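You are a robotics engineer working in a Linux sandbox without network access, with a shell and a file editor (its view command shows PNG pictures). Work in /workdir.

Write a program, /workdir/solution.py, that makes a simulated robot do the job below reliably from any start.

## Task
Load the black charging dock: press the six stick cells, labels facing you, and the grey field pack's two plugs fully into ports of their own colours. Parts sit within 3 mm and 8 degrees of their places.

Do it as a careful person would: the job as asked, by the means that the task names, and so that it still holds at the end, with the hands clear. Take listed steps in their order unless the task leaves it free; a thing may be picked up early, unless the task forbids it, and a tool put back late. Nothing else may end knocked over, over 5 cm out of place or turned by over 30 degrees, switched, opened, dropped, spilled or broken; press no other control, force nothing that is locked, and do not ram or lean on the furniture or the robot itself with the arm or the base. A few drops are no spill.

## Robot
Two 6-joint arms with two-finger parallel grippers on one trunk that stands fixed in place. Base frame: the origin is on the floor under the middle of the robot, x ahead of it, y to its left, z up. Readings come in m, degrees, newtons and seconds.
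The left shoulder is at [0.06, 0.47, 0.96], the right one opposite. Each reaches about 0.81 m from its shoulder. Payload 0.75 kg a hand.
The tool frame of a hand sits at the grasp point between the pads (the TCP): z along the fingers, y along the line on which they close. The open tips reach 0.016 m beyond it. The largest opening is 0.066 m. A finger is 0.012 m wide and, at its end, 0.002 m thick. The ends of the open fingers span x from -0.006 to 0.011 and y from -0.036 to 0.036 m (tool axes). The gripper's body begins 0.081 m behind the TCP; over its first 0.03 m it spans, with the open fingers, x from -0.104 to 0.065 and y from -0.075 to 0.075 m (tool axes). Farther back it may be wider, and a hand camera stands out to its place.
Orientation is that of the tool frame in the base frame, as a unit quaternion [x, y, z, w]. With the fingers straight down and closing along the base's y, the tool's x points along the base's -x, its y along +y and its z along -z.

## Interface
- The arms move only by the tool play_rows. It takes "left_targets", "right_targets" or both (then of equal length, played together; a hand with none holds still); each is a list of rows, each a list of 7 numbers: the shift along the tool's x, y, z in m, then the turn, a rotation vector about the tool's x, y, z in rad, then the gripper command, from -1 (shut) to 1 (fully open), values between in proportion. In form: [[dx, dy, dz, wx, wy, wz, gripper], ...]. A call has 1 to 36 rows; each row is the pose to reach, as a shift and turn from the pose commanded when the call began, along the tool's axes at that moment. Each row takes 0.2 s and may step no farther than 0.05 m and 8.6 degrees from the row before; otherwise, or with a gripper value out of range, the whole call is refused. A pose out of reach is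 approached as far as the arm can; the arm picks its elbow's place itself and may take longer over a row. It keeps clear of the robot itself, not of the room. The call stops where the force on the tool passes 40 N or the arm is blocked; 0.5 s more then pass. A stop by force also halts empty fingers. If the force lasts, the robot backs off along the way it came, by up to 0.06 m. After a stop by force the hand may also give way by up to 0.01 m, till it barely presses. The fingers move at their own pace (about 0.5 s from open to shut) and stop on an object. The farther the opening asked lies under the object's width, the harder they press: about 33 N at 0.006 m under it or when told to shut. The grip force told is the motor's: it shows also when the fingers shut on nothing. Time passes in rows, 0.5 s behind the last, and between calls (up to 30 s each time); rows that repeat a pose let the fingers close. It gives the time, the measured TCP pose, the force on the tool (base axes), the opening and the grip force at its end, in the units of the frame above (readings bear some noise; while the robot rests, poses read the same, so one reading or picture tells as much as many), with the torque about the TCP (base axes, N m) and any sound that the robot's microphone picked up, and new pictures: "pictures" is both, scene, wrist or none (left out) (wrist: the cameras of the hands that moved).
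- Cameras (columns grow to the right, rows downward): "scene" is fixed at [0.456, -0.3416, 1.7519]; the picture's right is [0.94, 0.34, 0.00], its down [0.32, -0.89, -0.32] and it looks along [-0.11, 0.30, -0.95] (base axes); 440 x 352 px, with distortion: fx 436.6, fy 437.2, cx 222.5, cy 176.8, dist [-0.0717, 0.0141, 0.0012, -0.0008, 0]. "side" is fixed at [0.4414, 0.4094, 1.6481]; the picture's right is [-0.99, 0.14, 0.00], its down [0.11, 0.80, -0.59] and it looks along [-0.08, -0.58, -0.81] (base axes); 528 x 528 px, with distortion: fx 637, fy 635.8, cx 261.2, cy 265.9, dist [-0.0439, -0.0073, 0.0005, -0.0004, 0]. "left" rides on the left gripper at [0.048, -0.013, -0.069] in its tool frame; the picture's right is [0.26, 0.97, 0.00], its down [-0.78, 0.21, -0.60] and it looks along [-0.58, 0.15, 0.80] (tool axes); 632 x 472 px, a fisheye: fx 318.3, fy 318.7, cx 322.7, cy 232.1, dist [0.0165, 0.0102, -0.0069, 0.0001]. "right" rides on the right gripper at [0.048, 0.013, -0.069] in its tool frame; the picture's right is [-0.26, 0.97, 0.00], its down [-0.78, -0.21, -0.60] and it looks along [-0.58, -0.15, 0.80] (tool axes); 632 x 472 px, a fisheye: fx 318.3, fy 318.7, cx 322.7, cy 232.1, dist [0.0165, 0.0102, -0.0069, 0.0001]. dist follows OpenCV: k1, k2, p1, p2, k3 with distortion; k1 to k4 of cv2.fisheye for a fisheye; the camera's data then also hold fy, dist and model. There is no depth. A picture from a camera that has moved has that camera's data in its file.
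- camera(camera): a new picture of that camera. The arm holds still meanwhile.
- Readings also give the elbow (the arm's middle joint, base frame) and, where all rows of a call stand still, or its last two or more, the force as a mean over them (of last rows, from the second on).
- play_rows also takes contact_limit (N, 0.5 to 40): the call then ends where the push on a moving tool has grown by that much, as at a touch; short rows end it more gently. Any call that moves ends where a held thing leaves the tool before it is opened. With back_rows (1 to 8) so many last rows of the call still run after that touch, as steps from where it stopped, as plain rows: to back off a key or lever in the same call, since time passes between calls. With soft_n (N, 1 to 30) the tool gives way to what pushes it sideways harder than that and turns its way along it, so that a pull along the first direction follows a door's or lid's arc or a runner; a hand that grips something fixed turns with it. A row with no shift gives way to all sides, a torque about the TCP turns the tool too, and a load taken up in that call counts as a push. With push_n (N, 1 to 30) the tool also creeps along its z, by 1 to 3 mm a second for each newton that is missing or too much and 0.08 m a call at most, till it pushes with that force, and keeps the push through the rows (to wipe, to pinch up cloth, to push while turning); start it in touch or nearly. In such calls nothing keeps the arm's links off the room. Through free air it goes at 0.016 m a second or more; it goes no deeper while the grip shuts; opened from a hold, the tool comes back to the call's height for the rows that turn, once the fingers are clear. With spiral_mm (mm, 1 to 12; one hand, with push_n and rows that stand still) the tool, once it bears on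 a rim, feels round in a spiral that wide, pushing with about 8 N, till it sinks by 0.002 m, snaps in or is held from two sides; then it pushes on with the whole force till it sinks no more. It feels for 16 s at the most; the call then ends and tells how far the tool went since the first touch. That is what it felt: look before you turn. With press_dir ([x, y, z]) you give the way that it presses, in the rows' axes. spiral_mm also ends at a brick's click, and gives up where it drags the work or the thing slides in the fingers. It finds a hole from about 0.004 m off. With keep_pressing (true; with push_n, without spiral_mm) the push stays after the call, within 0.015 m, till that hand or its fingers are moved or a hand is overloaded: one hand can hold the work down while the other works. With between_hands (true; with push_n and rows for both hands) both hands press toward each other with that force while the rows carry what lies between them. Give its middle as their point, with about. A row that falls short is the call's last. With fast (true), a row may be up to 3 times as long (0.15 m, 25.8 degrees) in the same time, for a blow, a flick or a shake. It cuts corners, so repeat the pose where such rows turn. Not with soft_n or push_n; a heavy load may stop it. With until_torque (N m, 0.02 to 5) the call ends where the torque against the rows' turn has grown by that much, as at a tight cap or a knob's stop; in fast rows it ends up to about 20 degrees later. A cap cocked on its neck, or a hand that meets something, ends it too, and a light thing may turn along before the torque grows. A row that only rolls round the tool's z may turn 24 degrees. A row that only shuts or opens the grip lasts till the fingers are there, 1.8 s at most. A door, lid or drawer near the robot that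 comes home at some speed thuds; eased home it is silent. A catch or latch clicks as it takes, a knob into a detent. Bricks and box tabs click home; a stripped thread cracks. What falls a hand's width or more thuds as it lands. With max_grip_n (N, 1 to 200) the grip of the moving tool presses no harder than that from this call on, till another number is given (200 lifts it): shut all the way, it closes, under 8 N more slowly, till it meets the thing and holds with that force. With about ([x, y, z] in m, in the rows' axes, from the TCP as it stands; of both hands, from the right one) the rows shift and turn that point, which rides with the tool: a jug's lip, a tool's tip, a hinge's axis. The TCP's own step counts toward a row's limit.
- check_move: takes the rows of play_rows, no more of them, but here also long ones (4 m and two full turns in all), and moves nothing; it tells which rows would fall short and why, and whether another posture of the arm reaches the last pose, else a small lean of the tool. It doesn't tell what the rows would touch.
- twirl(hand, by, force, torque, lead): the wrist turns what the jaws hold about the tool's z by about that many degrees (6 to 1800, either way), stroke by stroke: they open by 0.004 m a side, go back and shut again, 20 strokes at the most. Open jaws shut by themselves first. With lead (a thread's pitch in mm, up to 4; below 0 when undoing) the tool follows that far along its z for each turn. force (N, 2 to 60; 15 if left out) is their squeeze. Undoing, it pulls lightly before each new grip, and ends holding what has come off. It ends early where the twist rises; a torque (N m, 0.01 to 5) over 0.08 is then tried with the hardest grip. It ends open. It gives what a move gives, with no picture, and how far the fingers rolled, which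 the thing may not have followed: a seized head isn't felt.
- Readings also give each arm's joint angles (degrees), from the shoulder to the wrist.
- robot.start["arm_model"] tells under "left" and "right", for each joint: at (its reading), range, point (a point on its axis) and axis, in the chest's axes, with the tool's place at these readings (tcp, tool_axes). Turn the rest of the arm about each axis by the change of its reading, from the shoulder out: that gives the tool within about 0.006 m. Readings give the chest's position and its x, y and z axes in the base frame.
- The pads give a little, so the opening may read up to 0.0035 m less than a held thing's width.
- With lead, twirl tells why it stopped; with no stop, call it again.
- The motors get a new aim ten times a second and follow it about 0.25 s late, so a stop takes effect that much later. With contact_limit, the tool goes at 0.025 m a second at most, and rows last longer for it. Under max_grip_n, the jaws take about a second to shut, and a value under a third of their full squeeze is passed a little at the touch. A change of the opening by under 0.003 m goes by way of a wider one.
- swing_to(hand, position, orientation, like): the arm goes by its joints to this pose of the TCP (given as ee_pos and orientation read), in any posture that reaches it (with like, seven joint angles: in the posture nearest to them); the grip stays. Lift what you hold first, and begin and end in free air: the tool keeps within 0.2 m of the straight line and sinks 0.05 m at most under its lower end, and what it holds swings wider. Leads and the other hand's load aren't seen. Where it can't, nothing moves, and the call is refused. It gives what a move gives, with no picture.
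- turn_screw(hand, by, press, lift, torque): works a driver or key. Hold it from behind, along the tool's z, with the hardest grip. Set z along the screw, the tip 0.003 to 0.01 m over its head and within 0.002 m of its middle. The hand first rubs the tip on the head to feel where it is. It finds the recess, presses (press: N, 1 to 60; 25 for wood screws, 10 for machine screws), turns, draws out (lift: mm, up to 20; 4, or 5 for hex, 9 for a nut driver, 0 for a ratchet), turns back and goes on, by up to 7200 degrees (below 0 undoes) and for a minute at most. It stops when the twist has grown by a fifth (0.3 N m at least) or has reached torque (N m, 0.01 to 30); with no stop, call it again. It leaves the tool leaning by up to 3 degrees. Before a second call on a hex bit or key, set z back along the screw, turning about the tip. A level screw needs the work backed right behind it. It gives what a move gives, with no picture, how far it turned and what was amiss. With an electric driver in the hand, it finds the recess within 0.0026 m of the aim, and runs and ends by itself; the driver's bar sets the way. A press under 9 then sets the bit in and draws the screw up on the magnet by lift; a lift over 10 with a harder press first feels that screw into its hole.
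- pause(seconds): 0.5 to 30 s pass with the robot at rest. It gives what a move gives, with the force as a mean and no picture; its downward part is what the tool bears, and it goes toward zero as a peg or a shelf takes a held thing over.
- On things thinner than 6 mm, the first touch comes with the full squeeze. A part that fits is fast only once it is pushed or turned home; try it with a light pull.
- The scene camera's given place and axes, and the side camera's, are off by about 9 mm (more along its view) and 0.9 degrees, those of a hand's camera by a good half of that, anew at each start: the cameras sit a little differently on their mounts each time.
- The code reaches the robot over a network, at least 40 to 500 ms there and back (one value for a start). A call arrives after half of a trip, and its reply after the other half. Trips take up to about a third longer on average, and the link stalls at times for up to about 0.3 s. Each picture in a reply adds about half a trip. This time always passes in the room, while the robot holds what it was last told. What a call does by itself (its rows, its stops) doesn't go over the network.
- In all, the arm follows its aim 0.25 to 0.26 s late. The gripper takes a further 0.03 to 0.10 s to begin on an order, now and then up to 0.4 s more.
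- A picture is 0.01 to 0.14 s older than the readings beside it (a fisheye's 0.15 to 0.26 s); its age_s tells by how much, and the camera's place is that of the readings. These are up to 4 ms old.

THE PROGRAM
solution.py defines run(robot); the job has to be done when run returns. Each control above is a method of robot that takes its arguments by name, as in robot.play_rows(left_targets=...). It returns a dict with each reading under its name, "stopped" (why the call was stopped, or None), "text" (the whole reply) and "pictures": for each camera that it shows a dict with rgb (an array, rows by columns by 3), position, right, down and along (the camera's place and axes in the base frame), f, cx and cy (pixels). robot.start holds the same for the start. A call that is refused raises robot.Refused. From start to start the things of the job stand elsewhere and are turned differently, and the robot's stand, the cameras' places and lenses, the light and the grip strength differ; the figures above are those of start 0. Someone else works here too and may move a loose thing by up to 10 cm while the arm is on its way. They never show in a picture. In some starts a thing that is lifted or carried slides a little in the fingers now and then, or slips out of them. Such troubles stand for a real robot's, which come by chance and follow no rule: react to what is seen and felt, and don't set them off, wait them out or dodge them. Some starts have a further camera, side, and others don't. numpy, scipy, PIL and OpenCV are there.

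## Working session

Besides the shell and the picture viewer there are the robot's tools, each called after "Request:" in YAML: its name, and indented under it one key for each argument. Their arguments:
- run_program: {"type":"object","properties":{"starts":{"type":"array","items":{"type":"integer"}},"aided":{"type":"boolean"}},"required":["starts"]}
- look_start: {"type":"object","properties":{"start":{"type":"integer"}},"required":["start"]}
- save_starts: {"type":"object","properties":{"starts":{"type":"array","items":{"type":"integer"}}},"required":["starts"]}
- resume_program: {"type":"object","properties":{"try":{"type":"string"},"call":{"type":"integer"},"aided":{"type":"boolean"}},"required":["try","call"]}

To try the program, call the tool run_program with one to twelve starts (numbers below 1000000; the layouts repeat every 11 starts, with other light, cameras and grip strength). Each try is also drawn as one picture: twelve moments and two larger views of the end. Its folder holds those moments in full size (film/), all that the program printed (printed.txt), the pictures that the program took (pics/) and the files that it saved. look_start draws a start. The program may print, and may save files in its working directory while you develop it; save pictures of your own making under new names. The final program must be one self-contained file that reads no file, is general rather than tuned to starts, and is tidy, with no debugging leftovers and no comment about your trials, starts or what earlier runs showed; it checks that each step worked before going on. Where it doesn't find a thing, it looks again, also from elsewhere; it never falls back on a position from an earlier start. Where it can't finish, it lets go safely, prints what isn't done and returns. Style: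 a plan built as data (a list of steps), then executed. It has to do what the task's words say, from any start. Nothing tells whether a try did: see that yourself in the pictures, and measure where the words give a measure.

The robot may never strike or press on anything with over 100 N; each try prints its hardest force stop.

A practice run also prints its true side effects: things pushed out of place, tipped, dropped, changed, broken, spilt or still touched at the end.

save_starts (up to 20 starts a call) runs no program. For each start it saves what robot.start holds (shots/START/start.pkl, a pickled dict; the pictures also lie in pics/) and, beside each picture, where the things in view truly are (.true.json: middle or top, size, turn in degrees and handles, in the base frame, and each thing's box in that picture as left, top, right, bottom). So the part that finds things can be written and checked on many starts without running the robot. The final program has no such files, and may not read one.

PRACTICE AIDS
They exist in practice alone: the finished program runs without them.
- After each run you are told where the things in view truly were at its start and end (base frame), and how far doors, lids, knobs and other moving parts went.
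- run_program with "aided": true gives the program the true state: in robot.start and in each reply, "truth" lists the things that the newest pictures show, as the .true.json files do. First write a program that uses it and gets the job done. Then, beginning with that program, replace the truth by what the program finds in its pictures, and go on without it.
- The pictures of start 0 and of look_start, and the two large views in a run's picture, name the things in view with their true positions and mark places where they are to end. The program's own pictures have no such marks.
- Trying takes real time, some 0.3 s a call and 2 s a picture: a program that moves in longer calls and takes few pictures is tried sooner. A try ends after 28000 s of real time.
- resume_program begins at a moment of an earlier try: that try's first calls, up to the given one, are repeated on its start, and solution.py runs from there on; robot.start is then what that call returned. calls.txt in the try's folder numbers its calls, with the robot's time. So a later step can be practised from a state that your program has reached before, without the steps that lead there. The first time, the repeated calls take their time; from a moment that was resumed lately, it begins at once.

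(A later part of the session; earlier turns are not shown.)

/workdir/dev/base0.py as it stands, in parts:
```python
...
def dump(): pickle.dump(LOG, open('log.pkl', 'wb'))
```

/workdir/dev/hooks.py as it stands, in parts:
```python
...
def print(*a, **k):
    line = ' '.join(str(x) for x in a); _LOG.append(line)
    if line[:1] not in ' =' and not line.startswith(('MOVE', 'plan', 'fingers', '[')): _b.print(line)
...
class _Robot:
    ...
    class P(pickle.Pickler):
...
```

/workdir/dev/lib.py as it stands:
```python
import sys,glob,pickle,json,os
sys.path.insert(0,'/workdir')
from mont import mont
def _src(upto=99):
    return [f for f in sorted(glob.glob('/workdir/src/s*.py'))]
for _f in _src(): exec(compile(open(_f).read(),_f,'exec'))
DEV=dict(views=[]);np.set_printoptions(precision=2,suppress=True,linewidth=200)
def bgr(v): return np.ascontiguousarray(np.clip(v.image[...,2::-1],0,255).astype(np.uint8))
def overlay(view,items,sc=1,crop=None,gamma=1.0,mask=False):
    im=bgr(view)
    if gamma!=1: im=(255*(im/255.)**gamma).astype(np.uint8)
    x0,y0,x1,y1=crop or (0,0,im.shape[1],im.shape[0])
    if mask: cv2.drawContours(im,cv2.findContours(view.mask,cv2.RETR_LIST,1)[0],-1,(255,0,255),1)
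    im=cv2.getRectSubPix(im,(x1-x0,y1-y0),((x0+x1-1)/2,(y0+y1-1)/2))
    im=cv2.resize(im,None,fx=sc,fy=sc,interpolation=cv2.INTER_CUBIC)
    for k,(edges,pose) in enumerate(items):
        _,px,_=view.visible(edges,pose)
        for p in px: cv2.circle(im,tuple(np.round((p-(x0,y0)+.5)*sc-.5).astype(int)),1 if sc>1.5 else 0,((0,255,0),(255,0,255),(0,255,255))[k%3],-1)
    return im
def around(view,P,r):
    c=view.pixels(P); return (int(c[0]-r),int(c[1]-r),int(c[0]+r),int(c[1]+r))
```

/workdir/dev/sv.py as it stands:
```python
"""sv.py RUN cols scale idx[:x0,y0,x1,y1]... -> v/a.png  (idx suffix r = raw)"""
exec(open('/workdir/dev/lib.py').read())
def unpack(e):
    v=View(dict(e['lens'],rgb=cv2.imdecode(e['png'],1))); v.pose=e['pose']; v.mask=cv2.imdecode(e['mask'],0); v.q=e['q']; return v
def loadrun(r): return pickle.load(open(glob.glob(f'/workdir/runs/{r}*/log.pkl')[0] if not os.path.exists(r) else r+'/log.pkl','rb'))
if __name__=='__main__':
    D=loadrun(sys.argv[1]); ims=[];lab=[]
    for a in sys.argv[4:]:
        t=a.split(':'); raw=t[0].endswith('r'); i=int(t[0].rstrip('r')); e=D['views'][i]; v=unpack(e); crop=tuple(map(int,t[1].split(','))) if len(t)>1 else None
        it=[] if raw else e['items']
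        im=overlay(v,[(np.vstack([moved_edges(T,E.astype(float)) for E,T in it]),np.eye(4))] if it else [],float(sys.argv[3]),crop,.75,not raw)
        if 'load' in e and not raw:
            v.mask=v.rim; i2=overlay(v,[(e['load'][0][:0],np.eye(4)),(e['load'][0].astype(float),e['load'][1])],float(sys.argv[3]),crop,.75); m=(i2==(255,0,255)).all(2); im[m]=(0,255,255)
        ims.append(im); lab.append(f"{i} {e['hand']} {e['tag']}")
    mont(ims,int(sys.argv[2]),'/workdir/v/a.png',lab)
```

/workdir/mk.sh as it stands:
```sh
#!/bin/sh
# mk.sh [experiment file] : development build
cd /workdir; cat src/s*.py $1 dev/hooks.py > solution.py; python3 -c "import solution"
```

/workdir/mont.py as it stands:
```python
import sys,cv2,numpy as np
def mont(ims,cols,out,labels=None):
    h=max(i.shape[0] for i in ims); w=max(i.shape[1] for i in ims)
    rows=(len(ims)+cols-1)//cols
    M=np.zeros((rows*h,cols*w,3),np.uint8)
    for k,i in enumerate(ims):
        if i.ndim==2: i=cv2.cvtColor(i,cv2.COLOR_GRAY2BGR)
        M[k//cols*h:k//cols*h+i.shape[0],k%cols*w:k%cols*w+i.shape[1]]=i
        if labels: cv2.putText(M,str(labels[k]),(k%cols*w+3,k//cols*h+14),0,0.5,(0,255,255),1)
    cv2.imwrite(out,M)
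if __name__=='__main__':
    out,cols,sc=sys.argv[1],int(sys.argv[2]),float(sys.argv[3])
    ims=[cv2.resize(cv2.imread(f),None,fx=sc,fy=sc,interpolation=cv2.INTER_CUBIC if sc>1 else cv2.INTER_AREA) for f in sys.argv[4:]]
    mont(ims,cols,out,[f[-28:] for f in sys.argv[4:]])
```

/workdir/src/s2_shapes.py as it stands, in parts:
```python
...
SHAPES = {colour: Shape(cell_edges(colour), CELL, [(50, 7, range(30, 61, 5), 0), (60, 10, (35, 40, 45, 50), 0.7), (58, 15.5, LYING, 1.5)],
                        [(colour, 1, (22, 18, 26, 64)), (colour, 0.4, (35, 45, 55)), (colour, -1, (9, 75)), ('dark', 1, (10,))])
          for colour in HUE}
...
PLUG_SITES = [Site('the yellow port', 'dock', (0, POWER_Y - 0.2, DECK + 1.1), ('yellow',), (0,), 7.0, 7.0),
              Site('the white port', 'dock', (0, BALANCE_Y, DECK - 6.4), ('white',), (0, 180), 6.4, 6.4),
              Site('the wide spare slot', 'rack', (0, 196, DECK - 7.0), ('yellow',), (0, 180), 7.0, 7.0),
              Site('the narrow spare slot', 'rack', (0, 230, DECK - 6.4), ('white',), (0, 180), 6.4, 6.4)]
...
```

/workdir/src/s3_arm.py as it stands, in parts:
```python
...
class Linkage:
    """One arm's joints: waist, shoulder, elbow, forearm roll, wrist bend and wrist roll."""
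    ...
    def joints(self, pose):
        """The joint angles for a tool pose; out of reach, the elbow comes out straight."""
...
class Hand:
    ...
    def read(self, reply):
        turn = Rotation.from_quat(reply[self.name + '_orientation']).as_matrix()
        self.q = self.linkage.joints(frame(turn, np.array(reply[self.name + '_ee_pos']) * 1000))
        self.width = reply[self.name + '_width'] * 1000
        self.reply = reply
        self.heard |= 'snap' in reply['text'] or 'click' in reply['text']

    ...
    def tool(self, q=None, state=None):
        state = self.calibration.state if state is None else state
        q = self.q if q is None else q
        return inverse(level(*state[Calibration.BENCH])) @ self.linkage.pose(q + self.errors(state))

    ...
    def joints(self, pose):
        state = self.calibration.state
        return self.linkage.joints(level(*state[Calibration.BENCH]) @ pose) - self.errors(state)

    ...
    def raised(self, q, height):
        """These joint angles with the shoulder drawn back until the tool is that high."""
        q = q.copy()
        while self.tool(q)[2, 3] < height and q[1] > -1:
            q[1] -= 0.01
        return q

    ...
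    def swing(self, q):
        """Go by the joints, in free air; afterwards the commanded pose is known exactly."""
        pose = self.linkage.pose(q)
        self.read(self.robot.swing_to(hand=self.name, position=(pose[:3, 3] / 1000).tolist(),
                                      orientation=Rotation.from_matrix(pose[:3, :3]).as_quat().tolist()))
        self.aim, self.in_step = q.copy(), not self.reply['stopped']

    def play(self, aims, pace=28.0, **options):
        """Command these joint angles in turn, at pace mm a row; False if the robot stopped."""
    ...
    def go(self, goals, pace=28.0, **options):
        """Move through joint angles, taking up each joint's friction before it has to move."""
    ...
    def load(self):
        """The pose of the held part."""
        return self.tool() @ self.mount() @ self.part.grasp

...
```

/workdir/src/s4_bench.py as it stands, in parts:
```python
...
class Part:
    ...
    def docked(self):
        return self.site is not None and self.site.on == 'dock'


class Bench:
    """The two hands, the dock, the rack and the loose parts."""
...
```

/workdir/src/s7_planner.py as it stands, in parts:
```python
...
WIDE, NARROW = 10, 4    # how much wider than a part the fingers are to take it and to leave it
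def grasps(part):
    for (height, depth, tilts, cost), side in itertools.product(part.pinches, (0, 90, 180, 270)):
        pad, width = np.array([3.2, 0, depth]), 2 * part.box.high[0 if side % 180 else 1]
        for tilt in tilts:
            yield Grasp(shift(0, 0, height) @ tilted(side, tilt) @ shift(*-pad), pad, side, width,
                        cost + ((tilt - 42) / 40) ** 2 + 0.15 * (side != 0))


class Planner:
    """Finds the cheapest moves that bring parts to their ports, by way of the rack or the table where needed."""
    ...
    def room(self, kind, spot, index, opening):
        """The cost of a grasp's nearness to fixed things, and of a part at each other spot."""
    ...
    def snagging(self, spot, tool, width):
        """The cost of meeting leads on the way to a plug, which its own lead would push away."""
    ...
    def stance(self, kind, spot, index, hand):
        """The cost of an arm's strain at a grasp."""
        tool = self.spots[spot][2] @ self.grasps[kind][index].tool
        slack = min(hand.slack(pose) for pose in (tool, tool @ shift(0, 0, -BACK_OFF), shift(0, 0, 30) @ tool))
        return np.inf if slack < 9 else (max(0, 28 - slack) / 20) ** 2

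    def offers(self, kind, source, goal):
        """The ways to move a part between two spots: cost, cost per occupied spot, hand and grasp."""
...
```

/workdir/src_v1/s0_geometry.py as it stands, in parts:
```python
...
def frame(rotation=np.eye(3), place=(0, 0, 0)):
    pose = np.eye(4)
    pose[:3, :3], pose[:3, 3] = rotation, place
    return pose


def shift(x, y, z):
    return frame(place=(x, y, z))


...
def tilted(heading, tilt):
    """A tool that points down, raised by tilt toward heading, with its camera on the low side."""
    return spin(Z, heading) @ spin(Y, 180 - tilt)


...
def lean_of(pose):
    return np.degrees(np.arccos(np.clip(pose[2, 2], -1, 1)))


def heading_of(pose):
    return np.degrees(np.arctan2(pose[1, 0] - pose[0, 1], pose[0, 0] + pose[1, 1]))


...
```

```bash
cd /workdir; python3 - <<'EOF'
import pickle
d=pickle.load(open('runs/005_start2/id.pkl','rb'))
for x in d: print(type(x), len(x) if hasattr(x,'__len__') else '', str(x[0] if isinstance(x,list) else x)[:700])
D=pickle.load(open('runs/006_start4/log.pkl','rb')); print(D.keys(), D['moves'][50])
EOF
sed -n 40,60p dev/x1.py
```

```text
<class 'list'> 128 (0, array([ 59.54422045,  30.10681367,  67.64240203, -42.97897406,
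        63.17390565,  72.93737726]), {'stopped': None, 'time_s': 6.5, 'left_ee_pos': [0.304, 0.3481, 1.1438], 'left_orientation': [-0.002, 1.0, 0.004, -0.009], 'left_ft_force': [4.1, -3.0, 1.9], 'left_torque': [-0.09, -0.2, 0.01], 'left_width': 0.0659, 'left_grip_force': 0.0, 'left_joint angles': [26.6, -13.7, 0.0, 88.6, 0.0, 106.2, 26.7], 'left_elbow': [0.0491, 0.4776, 1.2648], 'right_ee_pos': [0.4526, -0.0416, 1.0003], 'right_orientation': [-0.002, 0.927, -0.009, 0.375], 'right_ft_force': [-5.6, -11.0, -1.7], 'right_torque': [0.02, 0.05, 0.0], 'right_width': 0.0658, 'right_grip_force': 0.0, 'right_joint angles': [59.6, 30.6
<class 'numpy.ndarray'> 3 [ 0.335 -0.09   0.868]
<class 'dict'> 24 {'stopped': None, 'text': 'time_s: 0.0\nleft_ee_pos: [0.2632, 0.1231, 1.0888]\nleft_orientation: [0.0, 1.0, 0.005, -0.003]\nleft_ft_force: [-0.2, -0.1, 0.1]\nleft_torque: [0.02, 0.02, 0.03]\nleft_width: 0.0659\nleft_grip_force: 0.1\nleft_joint angles: [59.6, 9.3, 0.0, 72.6, 0.0, 98.8, 59.6]\nleft_elbow: [0.118, 0.3773, 1.2452]\nright_ee_pos: [0.2707, -0.1042, 1.1149]\nright_orientation: [-0.001, 1.0, -0.005, -0.003]\nright_ft_force: [0.0, 0.4, -1.0]\nright_torque: [0.0, 0.03, -0.01]\nright_width: 0.0658\nright_grip_force: 0.1\nright_joint angles: [60.0, 15.1, 0.0, 59.4, 0.0, 106.3, 59.9]\nright_elbow: [0.1272, -0.3528, 1.2336]\nchest position: [-0.0, 0.0, 0.96]\nchest axes: [[1.0, 0.0, 0.0],
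dict_keys(['views', 'moves', 'n', 'tag', 'truth', 'truths']) {'hand': 'right', 'q0': array([ 0.83111713,  0.55702115,  1.3358081 , -0.74163342,  0.85843073,
        1.18595278]), 'aim0': array([ 0.83126677,  0.53148384,  1.33358918, -0.74526572,  0.85665665,
        1.18624195]), 'q': array([ 0.83076425,  0.55552318,  1.33683059, -0.73380509,  0.86151102,
        1.18214497]), 'aim': array([ 0.83126677,  0.53148384,  1.33358918, -0.74526572,  0.85665665,
        1.18624195]), 'way': array([-1., -1.,  1.,  1., -1., -1.]), 'tag': '', 'ok': True, 'n': 82, 'in_step': True}
            print('push', k, untwist(inverse(seat) @ at())[3:], np.degrees(hand.q - hand.aim), hand.reply['right_ft_force'])
            if k % 3 == 2: bench.look(hand)
        hand.play([hand.q - hand.SAG]); bench.look(hand)
        cell.pose, cell.grasp, hand.part = at(), None, None
        hand.grip(17); bench.look(hand)
        hand.glide([shift(-25, 0, 25) @ hand.tool()]); bench.look(hand)
    bench.park(hand)
```

```bash
cd /workdir; cat > dev/k1.py <<'EOF'
exec(open('/workdir/dev/lib.py').read())
for run in ('2','4','7','12'):
    rows,_,start=pickle.load(open(f'runs/005_start{run}/id.pkl','rb'))
    L=Linkage(start['arm_model']['right'],np.array(start['chest position'])); A=[];T=[]
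    for k,aim,r in rows:
        if 'right_ee_pos' not in r: continue
        pose=frame(Rotation.from_quat(r['right_orientation']).as_matrix(),np.array(r['right_ee_pos'])*1000); q=L.joints(pose)
        J=np.zeros((6,6))
        for i in range(6):
            p=L.pose(q+1e-5*np.eye(6)[i]); J[:3,i]=(p-pose)[:3,3]/1e-5/1000; J[3:,i]=Rotation.from_matrix(p[:3,:3]@pose[:3,:3].T).as_rotvec()/1e-5
        T.append(J.T@np.r_[r['right_ft_force'],r['right_torque']]); A.append(np.degrees(q)-aim)
    A=np.array(A);T=np.array(T); ok=np.abs(A).max(1)<4; A=A[ok];T=T[ok]
    print(run,len(A))
    for i in range(6):
        k,c=np.polyfit(T[:,i],A[:,i],1); print('  j',i,'Nm/rad %.1f (inv reg) %.1f'%(57.3/k, 57.3*np.polyfit(A[:,i],T[:,i],1)[0]),'lag0 %.2f'%c,'corr %.2f'%np.corrcoef(A[:,i],T[:,i])[0,1],'sd lag %.2f sd T %.2f'%(A[:,i].std(),T[:,i].std()))
EOF
python3 dev/k1.py
```

```text
2 128
  j 0 Nm/rad 4442.3 (inv reg) 95.7 lag0 0.01 corr 0.15 sd lag 0.07 sd T 0.81
  j 1 Nm/rad 173.3 (inv reg) 59.0 lag0 1.06 corr 0.58 sd lag 0.56 sd T 0.98
  j 2 Nm/rad 1107.7 (inv reg) 122.2 lag0 0.27 corr 0.33 sd lag 0.24 sd T 1.57
  j 3 Nm/rad 449.1 (inv reg) 27.8 lag0 0.19 corr 0.25 sd lag 0.15 sd T 0.29
  j 4 Nm/rad 1006.8 (inv reg) 115.8 lag0 0.03 corr 0.34 sd lag 0.18 sd T 1.07
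  j 5 Nm/rad 49.8 (inv reg) 1.8 lag0 0.04 corr 0.19 sd lag 0.19 sd T 0.03
4 128
  j 0 Nm/rad 3316.9 (inv reg) 135.2 lag0 0.04 corr 0.20 sd lag 0.06 sd T 0.75
  j 1 Nm/rad 150.9 (inv reg) 57.4 lag0 1.07 corr 0.62 sd lag 0.56 sd T 0.92
  j 2 Nm/rad 2126.8 (inv reg) 152.9 lag0 0.22 corr 0.27 sd lag 0.16 sd T 1.55
  j 3 Nm/rad 2000.1 (inv reg) 4.3 lag0 0.21 corr 0.05 sd lag 0.16 sd T 0.26
  j 4 Nm/rad 612.5 (inv reg) 131.6 lag0 0.09 corr 0.46 sd lag 0.20 sd T 1.00
  j 5 Nm/rad 39.3 (inv reg) 1.7 lag0 0.04 corr 0.21 sd lag 0.22 sd T 0.03
7 128
  j 0 Nm/rad 2323.1 (inv reg) 234.1 lag0 0.03 corr 0.32 sd lag 0.07 sd T 0.87
  j 1 Nm/rad 211.5 (inv reg) 47.6 lag0 1.04 corr 0.47 sd lag 0.57 sd T 1.00
  j 2 Nm/rad 1015.9 (inv reg) 117.8 lag0 0.22 corr 0.34 sd lag 0.30 sd T 1.81
  j 3 Nm/rad 225.9 (inv reg) 58.0 lag0 0.21 corr 0.51 sd lag 0.16 sd T 0.32
  j 4 Nm/rad 1093.9 (inv reg) 102.2 lag0 0.07 corr 0.31 sd lag 0.21 sd T 1.22
  j 5 Nm/rad 37.0 (inv reg) 1.9 lag0 0.08 corr 0.23 sd lag 0.23 sd T 0.03
12 128
  j 0 Nm/rad 27658.6 (inv reg) 69.7 lag0 0.06 corr 0.05 sd lag 0.07 sd T 1.66
  j 1 Nm/rad 1375.2 (inv reg) 16.0 lag0 1.39 corr 0.11 sd lag 0.64 sd T 1.66
  j 2 Nm/rad -3201.2 (inv reg) -8.9 lag0 0.93 corr -0.05 sd lag 0.81 sd T 2.40
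  j 3 Nm/rad 252.8 (inv reg) 22.5 lag0 0.14 corr 0.30 sd lag 0.17 sd T 0.23
  j 4 Nm/rad 1199.0 (inv reg) 93.1 lag0 -0.22 corr 0.28 sd lag 0.43 sd T 2.53
  j 5 Nm/rad 89.4 (inv reg) 0.3 lag0 0.29 corr 0.06 sd lag 0.32 sd T 0.03
```

```bash
cd /workdir; cat > dev/x6.py <<'EOF'


def run(robot):
    bench = Bench(robot); hand = bench.hands[1]; rows = []
    hand.opening = 0
    hand.go([hand.raised(hand.q, 1130)]); hand.swing(hand.q - hand.SAG)
    for heading, place in ((-40, (400, 340)), (20, (420, 350))):
        hand.go([hand.joints(shift(*place, 1000) @ tilted(heading, 40))])
        hand.go([hand.joints(shift(*place, 900) @ tilted(heading, 40))])
        def step(d, tag):
            hand.play([hand.aim + np.radians(d)] * 2); hand.play([hand.aim] * 3)
            rows.append((tag, hand.aim.copy(), hand.q.copy(), hand.reply['left_ft_force'], hand.reply['left_torque']))
            print('  ', tag, np.degrees(hand.q - hand.aim), hand.tool()[:3, 3], hand.reply['left_ft_force'], hand.reply['left_torque'])
        for k in range(14):
            step([0, 0.7, 0, 0, 0, 0], 'down')
            if np.degrees(hand.q - hand.aim)[1] < -2: break
        for j, a in ((0, 0.6), (2, 0.8), (3, 1.5), (4, 1.0), (5, 2)):
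            for s in (1, -2, 1):
                step(np.eye(6)[j] * a * s, f'j{j}')
        hand.go([hand.raised(hand.q, 1000)])
    pickle.dump((rows, robot.start['arm_model']['left'], robot.start['chest position']), open('k.pkl', 'wb'))
EOF
./mk.sh dev/x6.py && echo ok
```

```text
ok
```

Request:
run_program:
  starts: [2]
  aided: true

```text
start 2: the program ran to its end; ended at 140 s after 98 calls; force stops 2, the hardest at 40 N; side effects: none; picture: runs/013_start2/film.png
truly, at the start (base frame, m): stick cell middle [0.335, 0.006, 0.906], turned 90.0 degrees; stick cell middle [0.335, 0.07, 0.906], turned -90.0 degrees; stick cell middle [0.335, -0.026, 0.906], turned -90.0 degrees; stick cell middle [0.335, -0.09, 0.906], turned -90.0 degrees; stick cell middle [0.335, 0.038, 0.906], turned 0.0 degrees; stick cell middle [0.335, -0.058, 0.906], turned 0.0 degrees; field pack plug middle [0.216, 0.1, 0.862], turned 79.0 degrees; balance plug middle [0.377, 0.163, 0.879], turned -135.0 degrees; field pack lead middle [0.32, 0.135, 0.889]; balance lead middle [0.36, 0.172, 0.889]; spinner middle [0.41, -0.295, 0.998], turned -90.0 degrees; cracked airscrew middle [0.41, -0.295, 0.971], turned -65.0 degrees; field pack middle [0.466, 0.217, 0.882], turned -150.0 degrees; nut driver middle [0.555, 0.02, 0.877], turned 180.0 degrees; speed controller board middle [0.59, -0.11, 0.882], turned -90.0 degrees; flight battery middle [0.615, 0.091, 0.883], turned 91.0 degrees
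truly, at the end (base frame, m): stick cell middle [0.335, 0.006, 0.906], turned 90.0 degrees; stick cell middle [0.335, 0.07, 0.906], turned -90.0 degrees; stick cell middle [0.335, -0.026, 0.906], turned -90.0 degrees; stick cell middle [0.335, -0.09, 0.906], turned -90.0 degrees; stick cell middle [0.335, 0.038, 0.906], turned 0.0 degrees; stick cell middle [0.335, -0.058, 0.906], turned 0.0 degrees; field pack plug middle [0.216, 0.1, 0.862], turned 79.0 degrees; balance plug middle [0.377, 0.163, 0.879], turned -135.0 degrees; field pack middle [0.466, 0.217, 0.882], turned -150.0 degrees; white battery plug middle [0.557, 0.31, 0.872], turned 179.0 degrees; white battery minus lead middle [0.559, 0.383, 0.872]; white battery plus lead middle [0.566, 0.383, 0.872]; balance lead middle [0.36, 0.172, 0.889]; flight battery middle [0.558, 0.479, 0.883], turned -91.0 degrees; blue battery plug middle [0.61, 0.26, 0.872], turned 1.0 degrees; orange battery plug middle [0.631, 0.35, 0.872], turned -178.0 degrees
calls 98 views 0 cpu 1
```

```bash
cd /workdir; cut -c1-150 runs/013_start2/dev.txt; cat > dev/k2.py <<'EOF'
exec(open('/workdir/dev/lib.py').read())
rows,model,chest=pickle.load(open('runs/013_start2/k.pkl','rb'))
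L=Linkage(model,np.array(chest)); A=[];T=[]
for tag,aim,q,F,M in rows:
    pose=L.pose(q); J=np.zeros((6,6))
    for i in range(6):
        p=L.pose(q+1e-5*np.eye(6)[i]); J[:3,i]=(p-pose)[:3,3]/1e-5/1000; J[3:,i]=Rotation.from_matrix(p[:3,:3]@pose[:3,:3].T).as_rotvec()/1e-5
    T.append(J.T@np.r_[F,M]); A.append(np.degrees(q-aim))
A=np.array(A);T=np.array(T); ok=np.abs(A[:,1]-1.3)>1e-6; A=A[ok];T=T[ok]
for i in range(6):
    k,c=np.polyfit(T[:,i],A[:,i],1); print('  j',i,'Nm/rad %.1f (inv reg) %.1f'%(57.3/k, 57.3*np.polyfit(A[:,i],T[:,i],1)[0]),'lag0 %.2f'%c,'corr %.2f'%np.corrcoef(A[:,i],T[:,i])[0,1],'sd lag %.2f sd T %.2f'%(A[:,i].std(),T[:,i].std()))
EOF
python3 dev/k2.py
```

```text
   down [-0.38 -0.06 -0.14  0.38 -0.13 -0.62] [401.5 338.8 898.8] [-0.1, 0.1, 3.5] [0.05, 0.01, -0.07]
   down [-0.13  0.11 -0.16 -0.45  0.1   0.54] [401.2 339.3 894. ] [-0.2, -0.8, 2.9] [0.12, -0.09, 0.05]
   down [-0.11 -0.09 -0.01  0.29 -0.01 -0.48] [399.5 340.5 889.5] [-1.1, -1.1, 2.9] [0.1, -0.04, 0.05]
   down [-0.14 -0.35  0.04 -0.49 -0.08  0.22] [399.3 340.2 887.1] [0.4, -0.2, 6.8] [0.08, -0.03, -0.02]
   down [-0.13 -1.03 -0.04 -0.07 -0.04 -0.63] [399.4 340.3 887.1] [-1.8, -0.7, 8.3] [0.02, -0.16, 0.17]
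   down [-0.11 -1.63 -0.24  0.77  0.14 -1.35] [399.6 340.3 886.9] [-4.3, 2.0, 15.5] [-0.1, 0.07, -0.01]
   down [-0.   -2.26 -0.28  0.59  0.33 -1.03] [399.7 340.3 886.8] [-12.4, 3.5, 19.3] [0.15, -0.07, 0.24]
   j0 [-0.47 -2.13 -0.4   0.63  0.56 -1.27] [400.  340.4 886.6] [-15.3, -0.1, 20.0] [0.1, -0.02, 0.13]
   j0 [ 0.66 -2.11 -0.41  0.71  0.51 -1.12] [400.  340.2 886.5] [-11.4, 8.2, 24.3] [0.01, 0.22, 0.06]
   j0 [ 0.24 -2.09 -0.29 -0.38  0.64  0.3 ] [400.  340.3 886.5] [-13.4, 5.2, 25.4] [0.07, 0.16, -0.08]
   j2 [ 0.22 -2.13 -1.02 -0.55  0.51  0.16] [400.  340.5 886.5] [-4.0, 0.9, 27.4] [0.11, 0.01, 0.01]
  !! c29 play_rows stopped in row 3 (left hand): the force on the tool passed its limit at 40 N (the readings are from after the stop); the commanded 
   j2 [0.   1.3  0.4  0.25 0.05 0.  ] [400.  339.4 887. ] [-4.0, 0.2, 4.8] [-0.11, 0.06, -0.21]
   j2 [ 0.05  1.25 -0.09 -1.48 -0.27  1.87] [400.2 339.8 887. ] [7.2, -1.6, 4.8] [-0.16, 0.08, -0.18]
   j3 [-0.01  0.9  -0.1  -0.38 -0.22  0.63] [398.6 340.9 887.2] [3.9, -4.5, 4.2] [0.03, -0.27, 0.17]
   j3 [ 0.2   0.94  0.09  0.85 -0.03  0.09] [398.6 340.7 887.3] [1.5, -2.0, 2.5] [0.13, -0.09, 0.06]
   j3 [ 0.14  0.91  0.19 -0.99 -0.2   1.31] [398.5 340.7 887.2] [1.8, -2.7, 5.4] [0.03, -0.1, 0.04]
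   j4 [ 0.2   0.94  0.01  0.17 -0.81  0.35] [398.  340.6 887.1] [3.9, -0.1, 1.8] [0.14, -0.24, 0.19]
   j4 [0.05 0.92 0.04 0.4  0.48 0.01] [399.  341.7 886.9] [-2.9, 2.2, 10.0] [-0.14, 0.21, -0.22]
   j4 [-0.08  0.81  0.25 -0.42 -0.82  0.49] [398.7 341.4 887. ] [1.9, 3.1, 7.3] [-0.01, 0.14, -0.18]
   j5 [ 0.2   0.87  0.1   0.07 -0.2  -0.  ] [398.5 341.6 887.1] [-0.5, -0.2, 2.9] [0.06, -0.1, 0.21]
   j5 [ 0.12  0.84  0.06  0.48 -0.38 -0.02] [398.7 341.8 887.2] [3.2, -1.7, 2.3] [0.02, -0.13, 0.11]
   j5 [ 0.17  0.86  0.08  0.35 -0.12 -0.4 ] [398.2 341.4 887.1] [1.4, -2.3, 2.8] [0.01, -0.17, 0.22]
   down [-0.07  1.06  0.03 -0.29  0.09  0.2 ] [418.1 349.1 889.9] [-0.8, 0.0, 2.8] [0.12, 0.01, 0.05]
   down [-0.06  0.99  0.    0.24  0.07 -0.3 ] [418.5 349.5 886.7] [-0.9, 0.3, 6.2] [-0.06, 0.04, 0.03]
   down [-0.    0.31  0.02  0.28 -0.07 -0.07] [418.7 349.5 886.5] [-4.2, 1.6, 13.4] [-0.09, 0.08, -0.03]
   down [-0.15 -0.28  0.01  0.61  0.16 -0.35] [418.7 349.5 886.4] [-7.8, 2.7, 17.1] [-0.22, 0.11, -0.06]
   down [-0.08 -0.98  0.02  0.63  0.03 -0.09] [418.9 349.5 886.3] [-9.4, 3.5, 22.1] [-0.09, 0.05, -0.06]
   down [-0.12 -1.63  0.    0.67  0.12 -0.02] [418.9 349.5 886.2] [-12.5, 4.3, 26.6] [-0.2, 0.11, -0.14]
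   down [-0.35 -2.18 -0.03  1.    0.5  -0.34] [418.7 349.4 886. ] [-18.1, 6.2, 32.7] [-0.18, 0.11, -0.18]
  !! c69 play_rows stopped in row 3 (left hand): the force on the tool passed its limit at 40 N (the readings are from after the stop); the commanded 
   j0 [0.   1.3  0.4  0.25 0.05 0.  ] [418.2 349.2 886.6] [-3.9, 2.0, 3.1] [-0.12, 0.03, -0.09]
   j0 [ 0.18  1.32  0.39  0.7   0.04 -0.69] [416.8 342.8 887.1] [-1.1, 0.9, 1.7] [0.14, -0.02, 0.11]
   j0 [ 0.01  1.37  0.36  0.6  -0.17 -0.5 ] [417.8 344.7 886.7] [1.1, -2.5, 2.0] [0.16, 0.04, 0.2]
   j2 [ 0.05  1.3  -0.21  1.07 -0.41 -0.5 ] [417.7 345.  886.5] [8.4, -6.5, 5.2] [0.18, -0.06, 0.21]
   j2 [-0.01  1.25  0.95  0.64 -0.08 -0.44] [419.  344.  888.6] [-4.1, 2.2, -1.2] [0.09, 0.0, -0.03]
   j2 [ 0.03  1.2   0.47  0.94 -0.31 -0.93] [418.1 344.7 887.6] [3.9, -3.8, 1.8] [0.17, 0.05, 0.2]
   j3 [ 0.03  1.27  0.46  0.21 -0.18 -0.59] [419.3 345.2 888.3] [-2.5, 0.9, -0.2] [-0.17, 0.0, 0.0]
   j3 [ 0.08  1.27  0.39  1.73 -0.19 -0.81] [417.3 345.1 886.7] [1.9, -1.8, 2.3] [0.19, -0.12, 0.06]
   j3 [ 0.04  1.29  0.41  0.37 -0.14 -0.37] [417.3 345.1 886.7] [-0.4, -0.5, 0.4] [-0.05, -0.03, -0.05]
   j4 [ 0.07  1.3   0.37  0.89 -0.27 -0.75] [417.9 348.1 888. ] [-1.2, 1.8, 2.4] [-0.23, 0.0, -0.13]
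   j4 [ 0.17  1.29  0.35  0.41  0.01 -0.04] [418.5 342.8 886.6] [-4.5, 1.4, 2.9] [0.18, 0.04, 0.07]
   j4 [ 0.18  1.27  0.37  0.92 -0.55 -0.69] [419.  344.5 887.5] [-0.7, 1.0, 1.1] [-0.2, -0.03, -0.15]
   j5 [ 0.17  1.3   0.39  1.21 -0.5  -1.37] [419.3 344.7 887.6] [-0.7, 0.2, 2.0] [-0.11, -0.02, 0.0]
   j5 [ 0.16  1.29  0.29  0.15 -0.18  0.61] [417.8 345.3 886.9] [-4.4, 3.0, -0.1] [-0.18, -0.01, -0.26]
   j5 [ 0.2   1.37  0.26  0.93 -0.18 -0.69] [419.3 345.5 887.6] [-0.6, 1.7, 0.2] [-0.05, -0.05, -0.04]
calls 98 views 0 cpu 1
  j 0 Nm/rad 333.4 (inv reg) 74.6 lag0 0.04 corr 0.47 sd lag 0.19 sd T 0.52
  j 1 Nm/rad 148.7 (inv reg) 117.3 lag0 1.33 corr 0.89 sd lag 1.26 sd T 2.91
  j 2 Nm/rad 434.5 (inv reg) 217.4 lag0 0.28 corr 0.71 sd lag 0.32 sd T 1.70
  j 3 Nm/rad 72.2 (inv reg) 20.6 lag0 0.38 corr 0.53 sd lag 0.61 sd T 0.41
  j 4 Nm/rad 183.6 (inv reg) 85.5 lag0 -0.14 corr 0.68 sd lag 0.33 sd T 0.72
  j 5 Nm/rad 9.1 (inv reg) 2.7 lag0 -0.20 corr 0.54 sd lag 0.66 sd T 0.06
```

```bash
cd /workdir
cat > dev/ck.py <<'EOF'
"""helpers to load a checkpoint offline: ck(run, call) -> bench, move"""
exec(open('/workdir/dev/sv.py').read().split("\nif __name__")[0])
import io,time
def cks(r): return pickle.load(open(glob.glob(f'/workdir/runs/{r}*/ck2.pkl')[0],'rb'))
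def ck(r,n):
    d=[d for d in cks(r) if d['n']==n][0]
    class U(pickle.Unpickler):
        def persistent_load(self,k): return None if k in('robot','none') else globals()[k[4:]]
    b,m=U(io.BytesIO(d['data'])).load(); b.views=[]
    for p in b.cells+b.plugs: p.edges,p.box,p.pinches,p.probes=SHAPES[p.kind]
    new={s.name:s for s in PLUG_SITES}; b.sites=[new.get(s.name,s) for s in b.sites]
    for p in b.plugs: p.site=p.site and new[p.site.name]; p.failures=[f for f in p.failures if isinstance(f,np.ndarray)]
    return b,m
def show(ms): print('  ',[f"{m.part.kind[0]} {m.hand.name[0]} s{m.grasp.side} t{round(180-lean_of(m.grasp.tool))} d{m.grasp.pad[2]:.0f} g{getattr(m.grasp,'gap',0)}>{m.site.name[4:15]},{m.turn}" for m in ms])
EOF
cat > dev/q1.py <<'EOF'
exec(open('/workdir/dev/ck.py').read())
for r,n in (('012_start1',298),('012_start1',339),('012_start2',355),('012_start2',400),('012_start0',308),('012_start8',274)):
    b,m=ck(r,n); W=[p for p in b.plugs if not p.docked()]; P=Planner(b,W); print(r,n)
    for i,p in enumerate(P.parts):
        if p not in W: continue
        src=P.start[i]; out={}
        for k,g in enumerate(P.grasps[p.kind]):
            if min(P.stance(p.kind,src,k,h) for h in b.hands)<np.inf and P.room(p.kind,src,k,WIDE)[0]<np.inf:
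                tool=p.pose@g.tool
                goals={P.spots[go][0].name[4] for go in P.goals for o in P.offers(p.kind,src,go) if o[3] is g}
                out.setdefault(g.side,[]).append(f"{round(180-lean_of(g.tool))}{'*' if g.pad[2]>12 else ''}:{P.snagging(src,tool,g.width+10):.1f}/{P.snagging(src,tool,g.width+24):.1f}{''.join(sorted(goals))}")
        print(' ',p.kind,p.pose[:3,3],round(lean_of(p.pose)),round(heading_of(p.pose)),len(p.leads[p])//2)
        for s in out: print('    ',s,' '.join(out[s]))
EOF
python3 dev/q1.py
```

```text
012_start1 298
  yellow [-97.5  239.55   0.02] 1 147 55
     90 0:4.5/3.9w 5:4.5/3.1w 10:4.5/2.5w 15:4.3/2.3w
     270 0:4.5/3.4w 5:4.5/4.0w 10:4.5/4.3w 15:4.5/4.4wy 20:4.5/4.5wy 25:4.5/4.5wy 30:4.5/4.5wy 35:4.5/4.5wy 40:4.5/4.5wy 35*:4.5/4.5wy
  white [-67.11 229.49  -0.54] 2 57 55
     0 25:6.0/6.0nw 30:6.0/6.0nw 35:6.0/6.0nw 35*:6.0/6.0nw
012_start1 339
  yellow [-97.54 239.42  -0.05] 1 146 53
     90 0:6.0/4.7w 5:6.0/3.8w 10:6.0/3.4w 15:5.9/3.4w 20:5.2/3.4w
     270 0:6.0/4.0w 5:6.0/4.9w 10:6.0/5.5w 15:6.0/5.8wy 20:6.0/5.9wy 25:6.0/5.9wy 30:5.9/5.7wy 35:4.8/4.6wy 40:4.5/4.5wy 35*:4.5/4.4wy
012_start2 355
  yellow [-265.83  171.36  -14.07] 55 153 55
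     180 45:0.0/0.0w 50:0.0/0.0w 45*:0.0/0.0tw
     270 45*:0.0/0.0wy 55*:0.0/0.0wy 62*:0.0/0.0w 70*:0.0/0.0
  white [-95.15 245.01   2.01] 36 140 55
     90 15:4.5/4.5nw 20:4.5/4.5nw 25:4.5/4.5nw 30:4.5/4.5nw 35:4.5/4.5nw 40:4.5/4.5nw 45:4.5/4.5nw 35*:4.5/4.5nw 45*:4.5/4.5nw
     180 5:4.4/0.0nw 10:4.5/0.0nw 15:4.5/0.0nw 20:4.5/0.0nw 35*:4.5/0.0nw
012_start2 400
  yellow [-265.8   171.94  -13.97] 56 149 55
     270 55:0.0/0.0wy 45*:0.0/0.0wy 55*:0.0/0.0wy 62*:0.0/0.0w 70*:0.0/0.0
     180 45*:0.0/0.0tw
  white [-99.93 253.97   2.1 ] 52 -48 55
012_start0 308
  yellow [-96.67 240.17  -0.61] 1 61 36
     0 0:0.0/0.8 30:0.0/0.4w 35:0.0/0.3w 40:0.0/0.2w 35*:0.0/0.0w
     180 0:0.0/1.0 5:0.0/1.0 10:0.0/1.2 15:0.6/1.7w 20:4.0/3.7w 25:4.5/4.5w 30:4.5/4.5w 35:4.5/4.5w 35*:4.5/4.5w
     270 5:4.5/4.5 10:4.5/4.5w 15:4.5/4.5w 20:4.5/4.5w 25:4.4/4.0w 30:3.5/1.7w 35:0.5/0.0w 35*:0.0/0.0w
  white [-97.23 273.62  -0.96] 3 59 55
     0 0:6.0/6.0n 5:6.0/6.0n 10:6.0/6.0n 15:6.0/6.0n 20:6.0/6.0n 25:6.0/6.0n 35:6.0/6.0n 35*:6.0/6.0n
     180 0:6.0/6.0n 5:6.0/6.0n 10:6.0/5.9n 15:6.0/5.5n 20:5.6/4.0n
     270 0:1.5/1.5n 5:1.5/1.4n 10:2.4/0.9n 15:3.5/0.0n 20:4.3/0.0n 25:4.5/0.0n 30:4.5/0.0n 35:4.5/1.8n 40:4.5/3.5n 35*:4.5/1.7n
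012_start8 274
  yellow [-68.16 197.94   1.04] 32 -81 55
     0 0:0.3/0.0 5:0.0/0.0
     180 5:0.6/0.0 10:1.0/0.0w 15:1.6/0.0w 20:2.4/0.0w 25:3.0/0.0w 30:3.4/0.0w 35:3.6/0.0w 40:3.6/0.0w 45:3.6/0.0w 50:3.5/0.0w 55:3.2/0.0w 35*:3.9/0.0w 45*:3.9/0.0w 55*:3.5/0.0tw 62*:2.7/0.0tw 70*:1.0/0.0t
  white [-200.7   195.37    0.51] 14 148 55
     0 0:4.5/4.5n 5:4.5/4.5n 10:4.5/4.5nw 15:4.5/4.3nw 20:4.3/3.5nw 25:3.3/1.6nw 30:0.9/0.0nw 35:0.0/0.0nw 35*:0.0/0.0nw
     90 5:0.0/0.0n 10:0.9/0.0n 15:2.9/0.0n 20:3.9/0.0n 25:4.3/0.0n 30:4.5/0.0n 35:4.5/0.0nw 40:4.5/0.0nw 45:4.5/0.0nw 50:4.5/0.0n 55:4.5/0.3n 35*:4.5/0.0nw 45*:4.5/0.0nw 55*:4.5/0.5n 62*:4.5/1.7n
     180 0:4.5/4.5n 5:4.5/4.5n 10:4.5/4.5nw 15:4.5/4.5nw 20:4.5/4.5nw 25:4.5/4.5nw 30:4.5/4.5nw 35:4.5/4.5nw 40:4.5/4.5nw 45:4.4/4.5nw 50:4.1/4.5nw 35*:4.5/4.5nw 45*:4.0/4.5nw
     270 0:0.0/0.0n 5:0.0/0.0n 10:0.0/0.0nw 15:0.0/0.0nw
```

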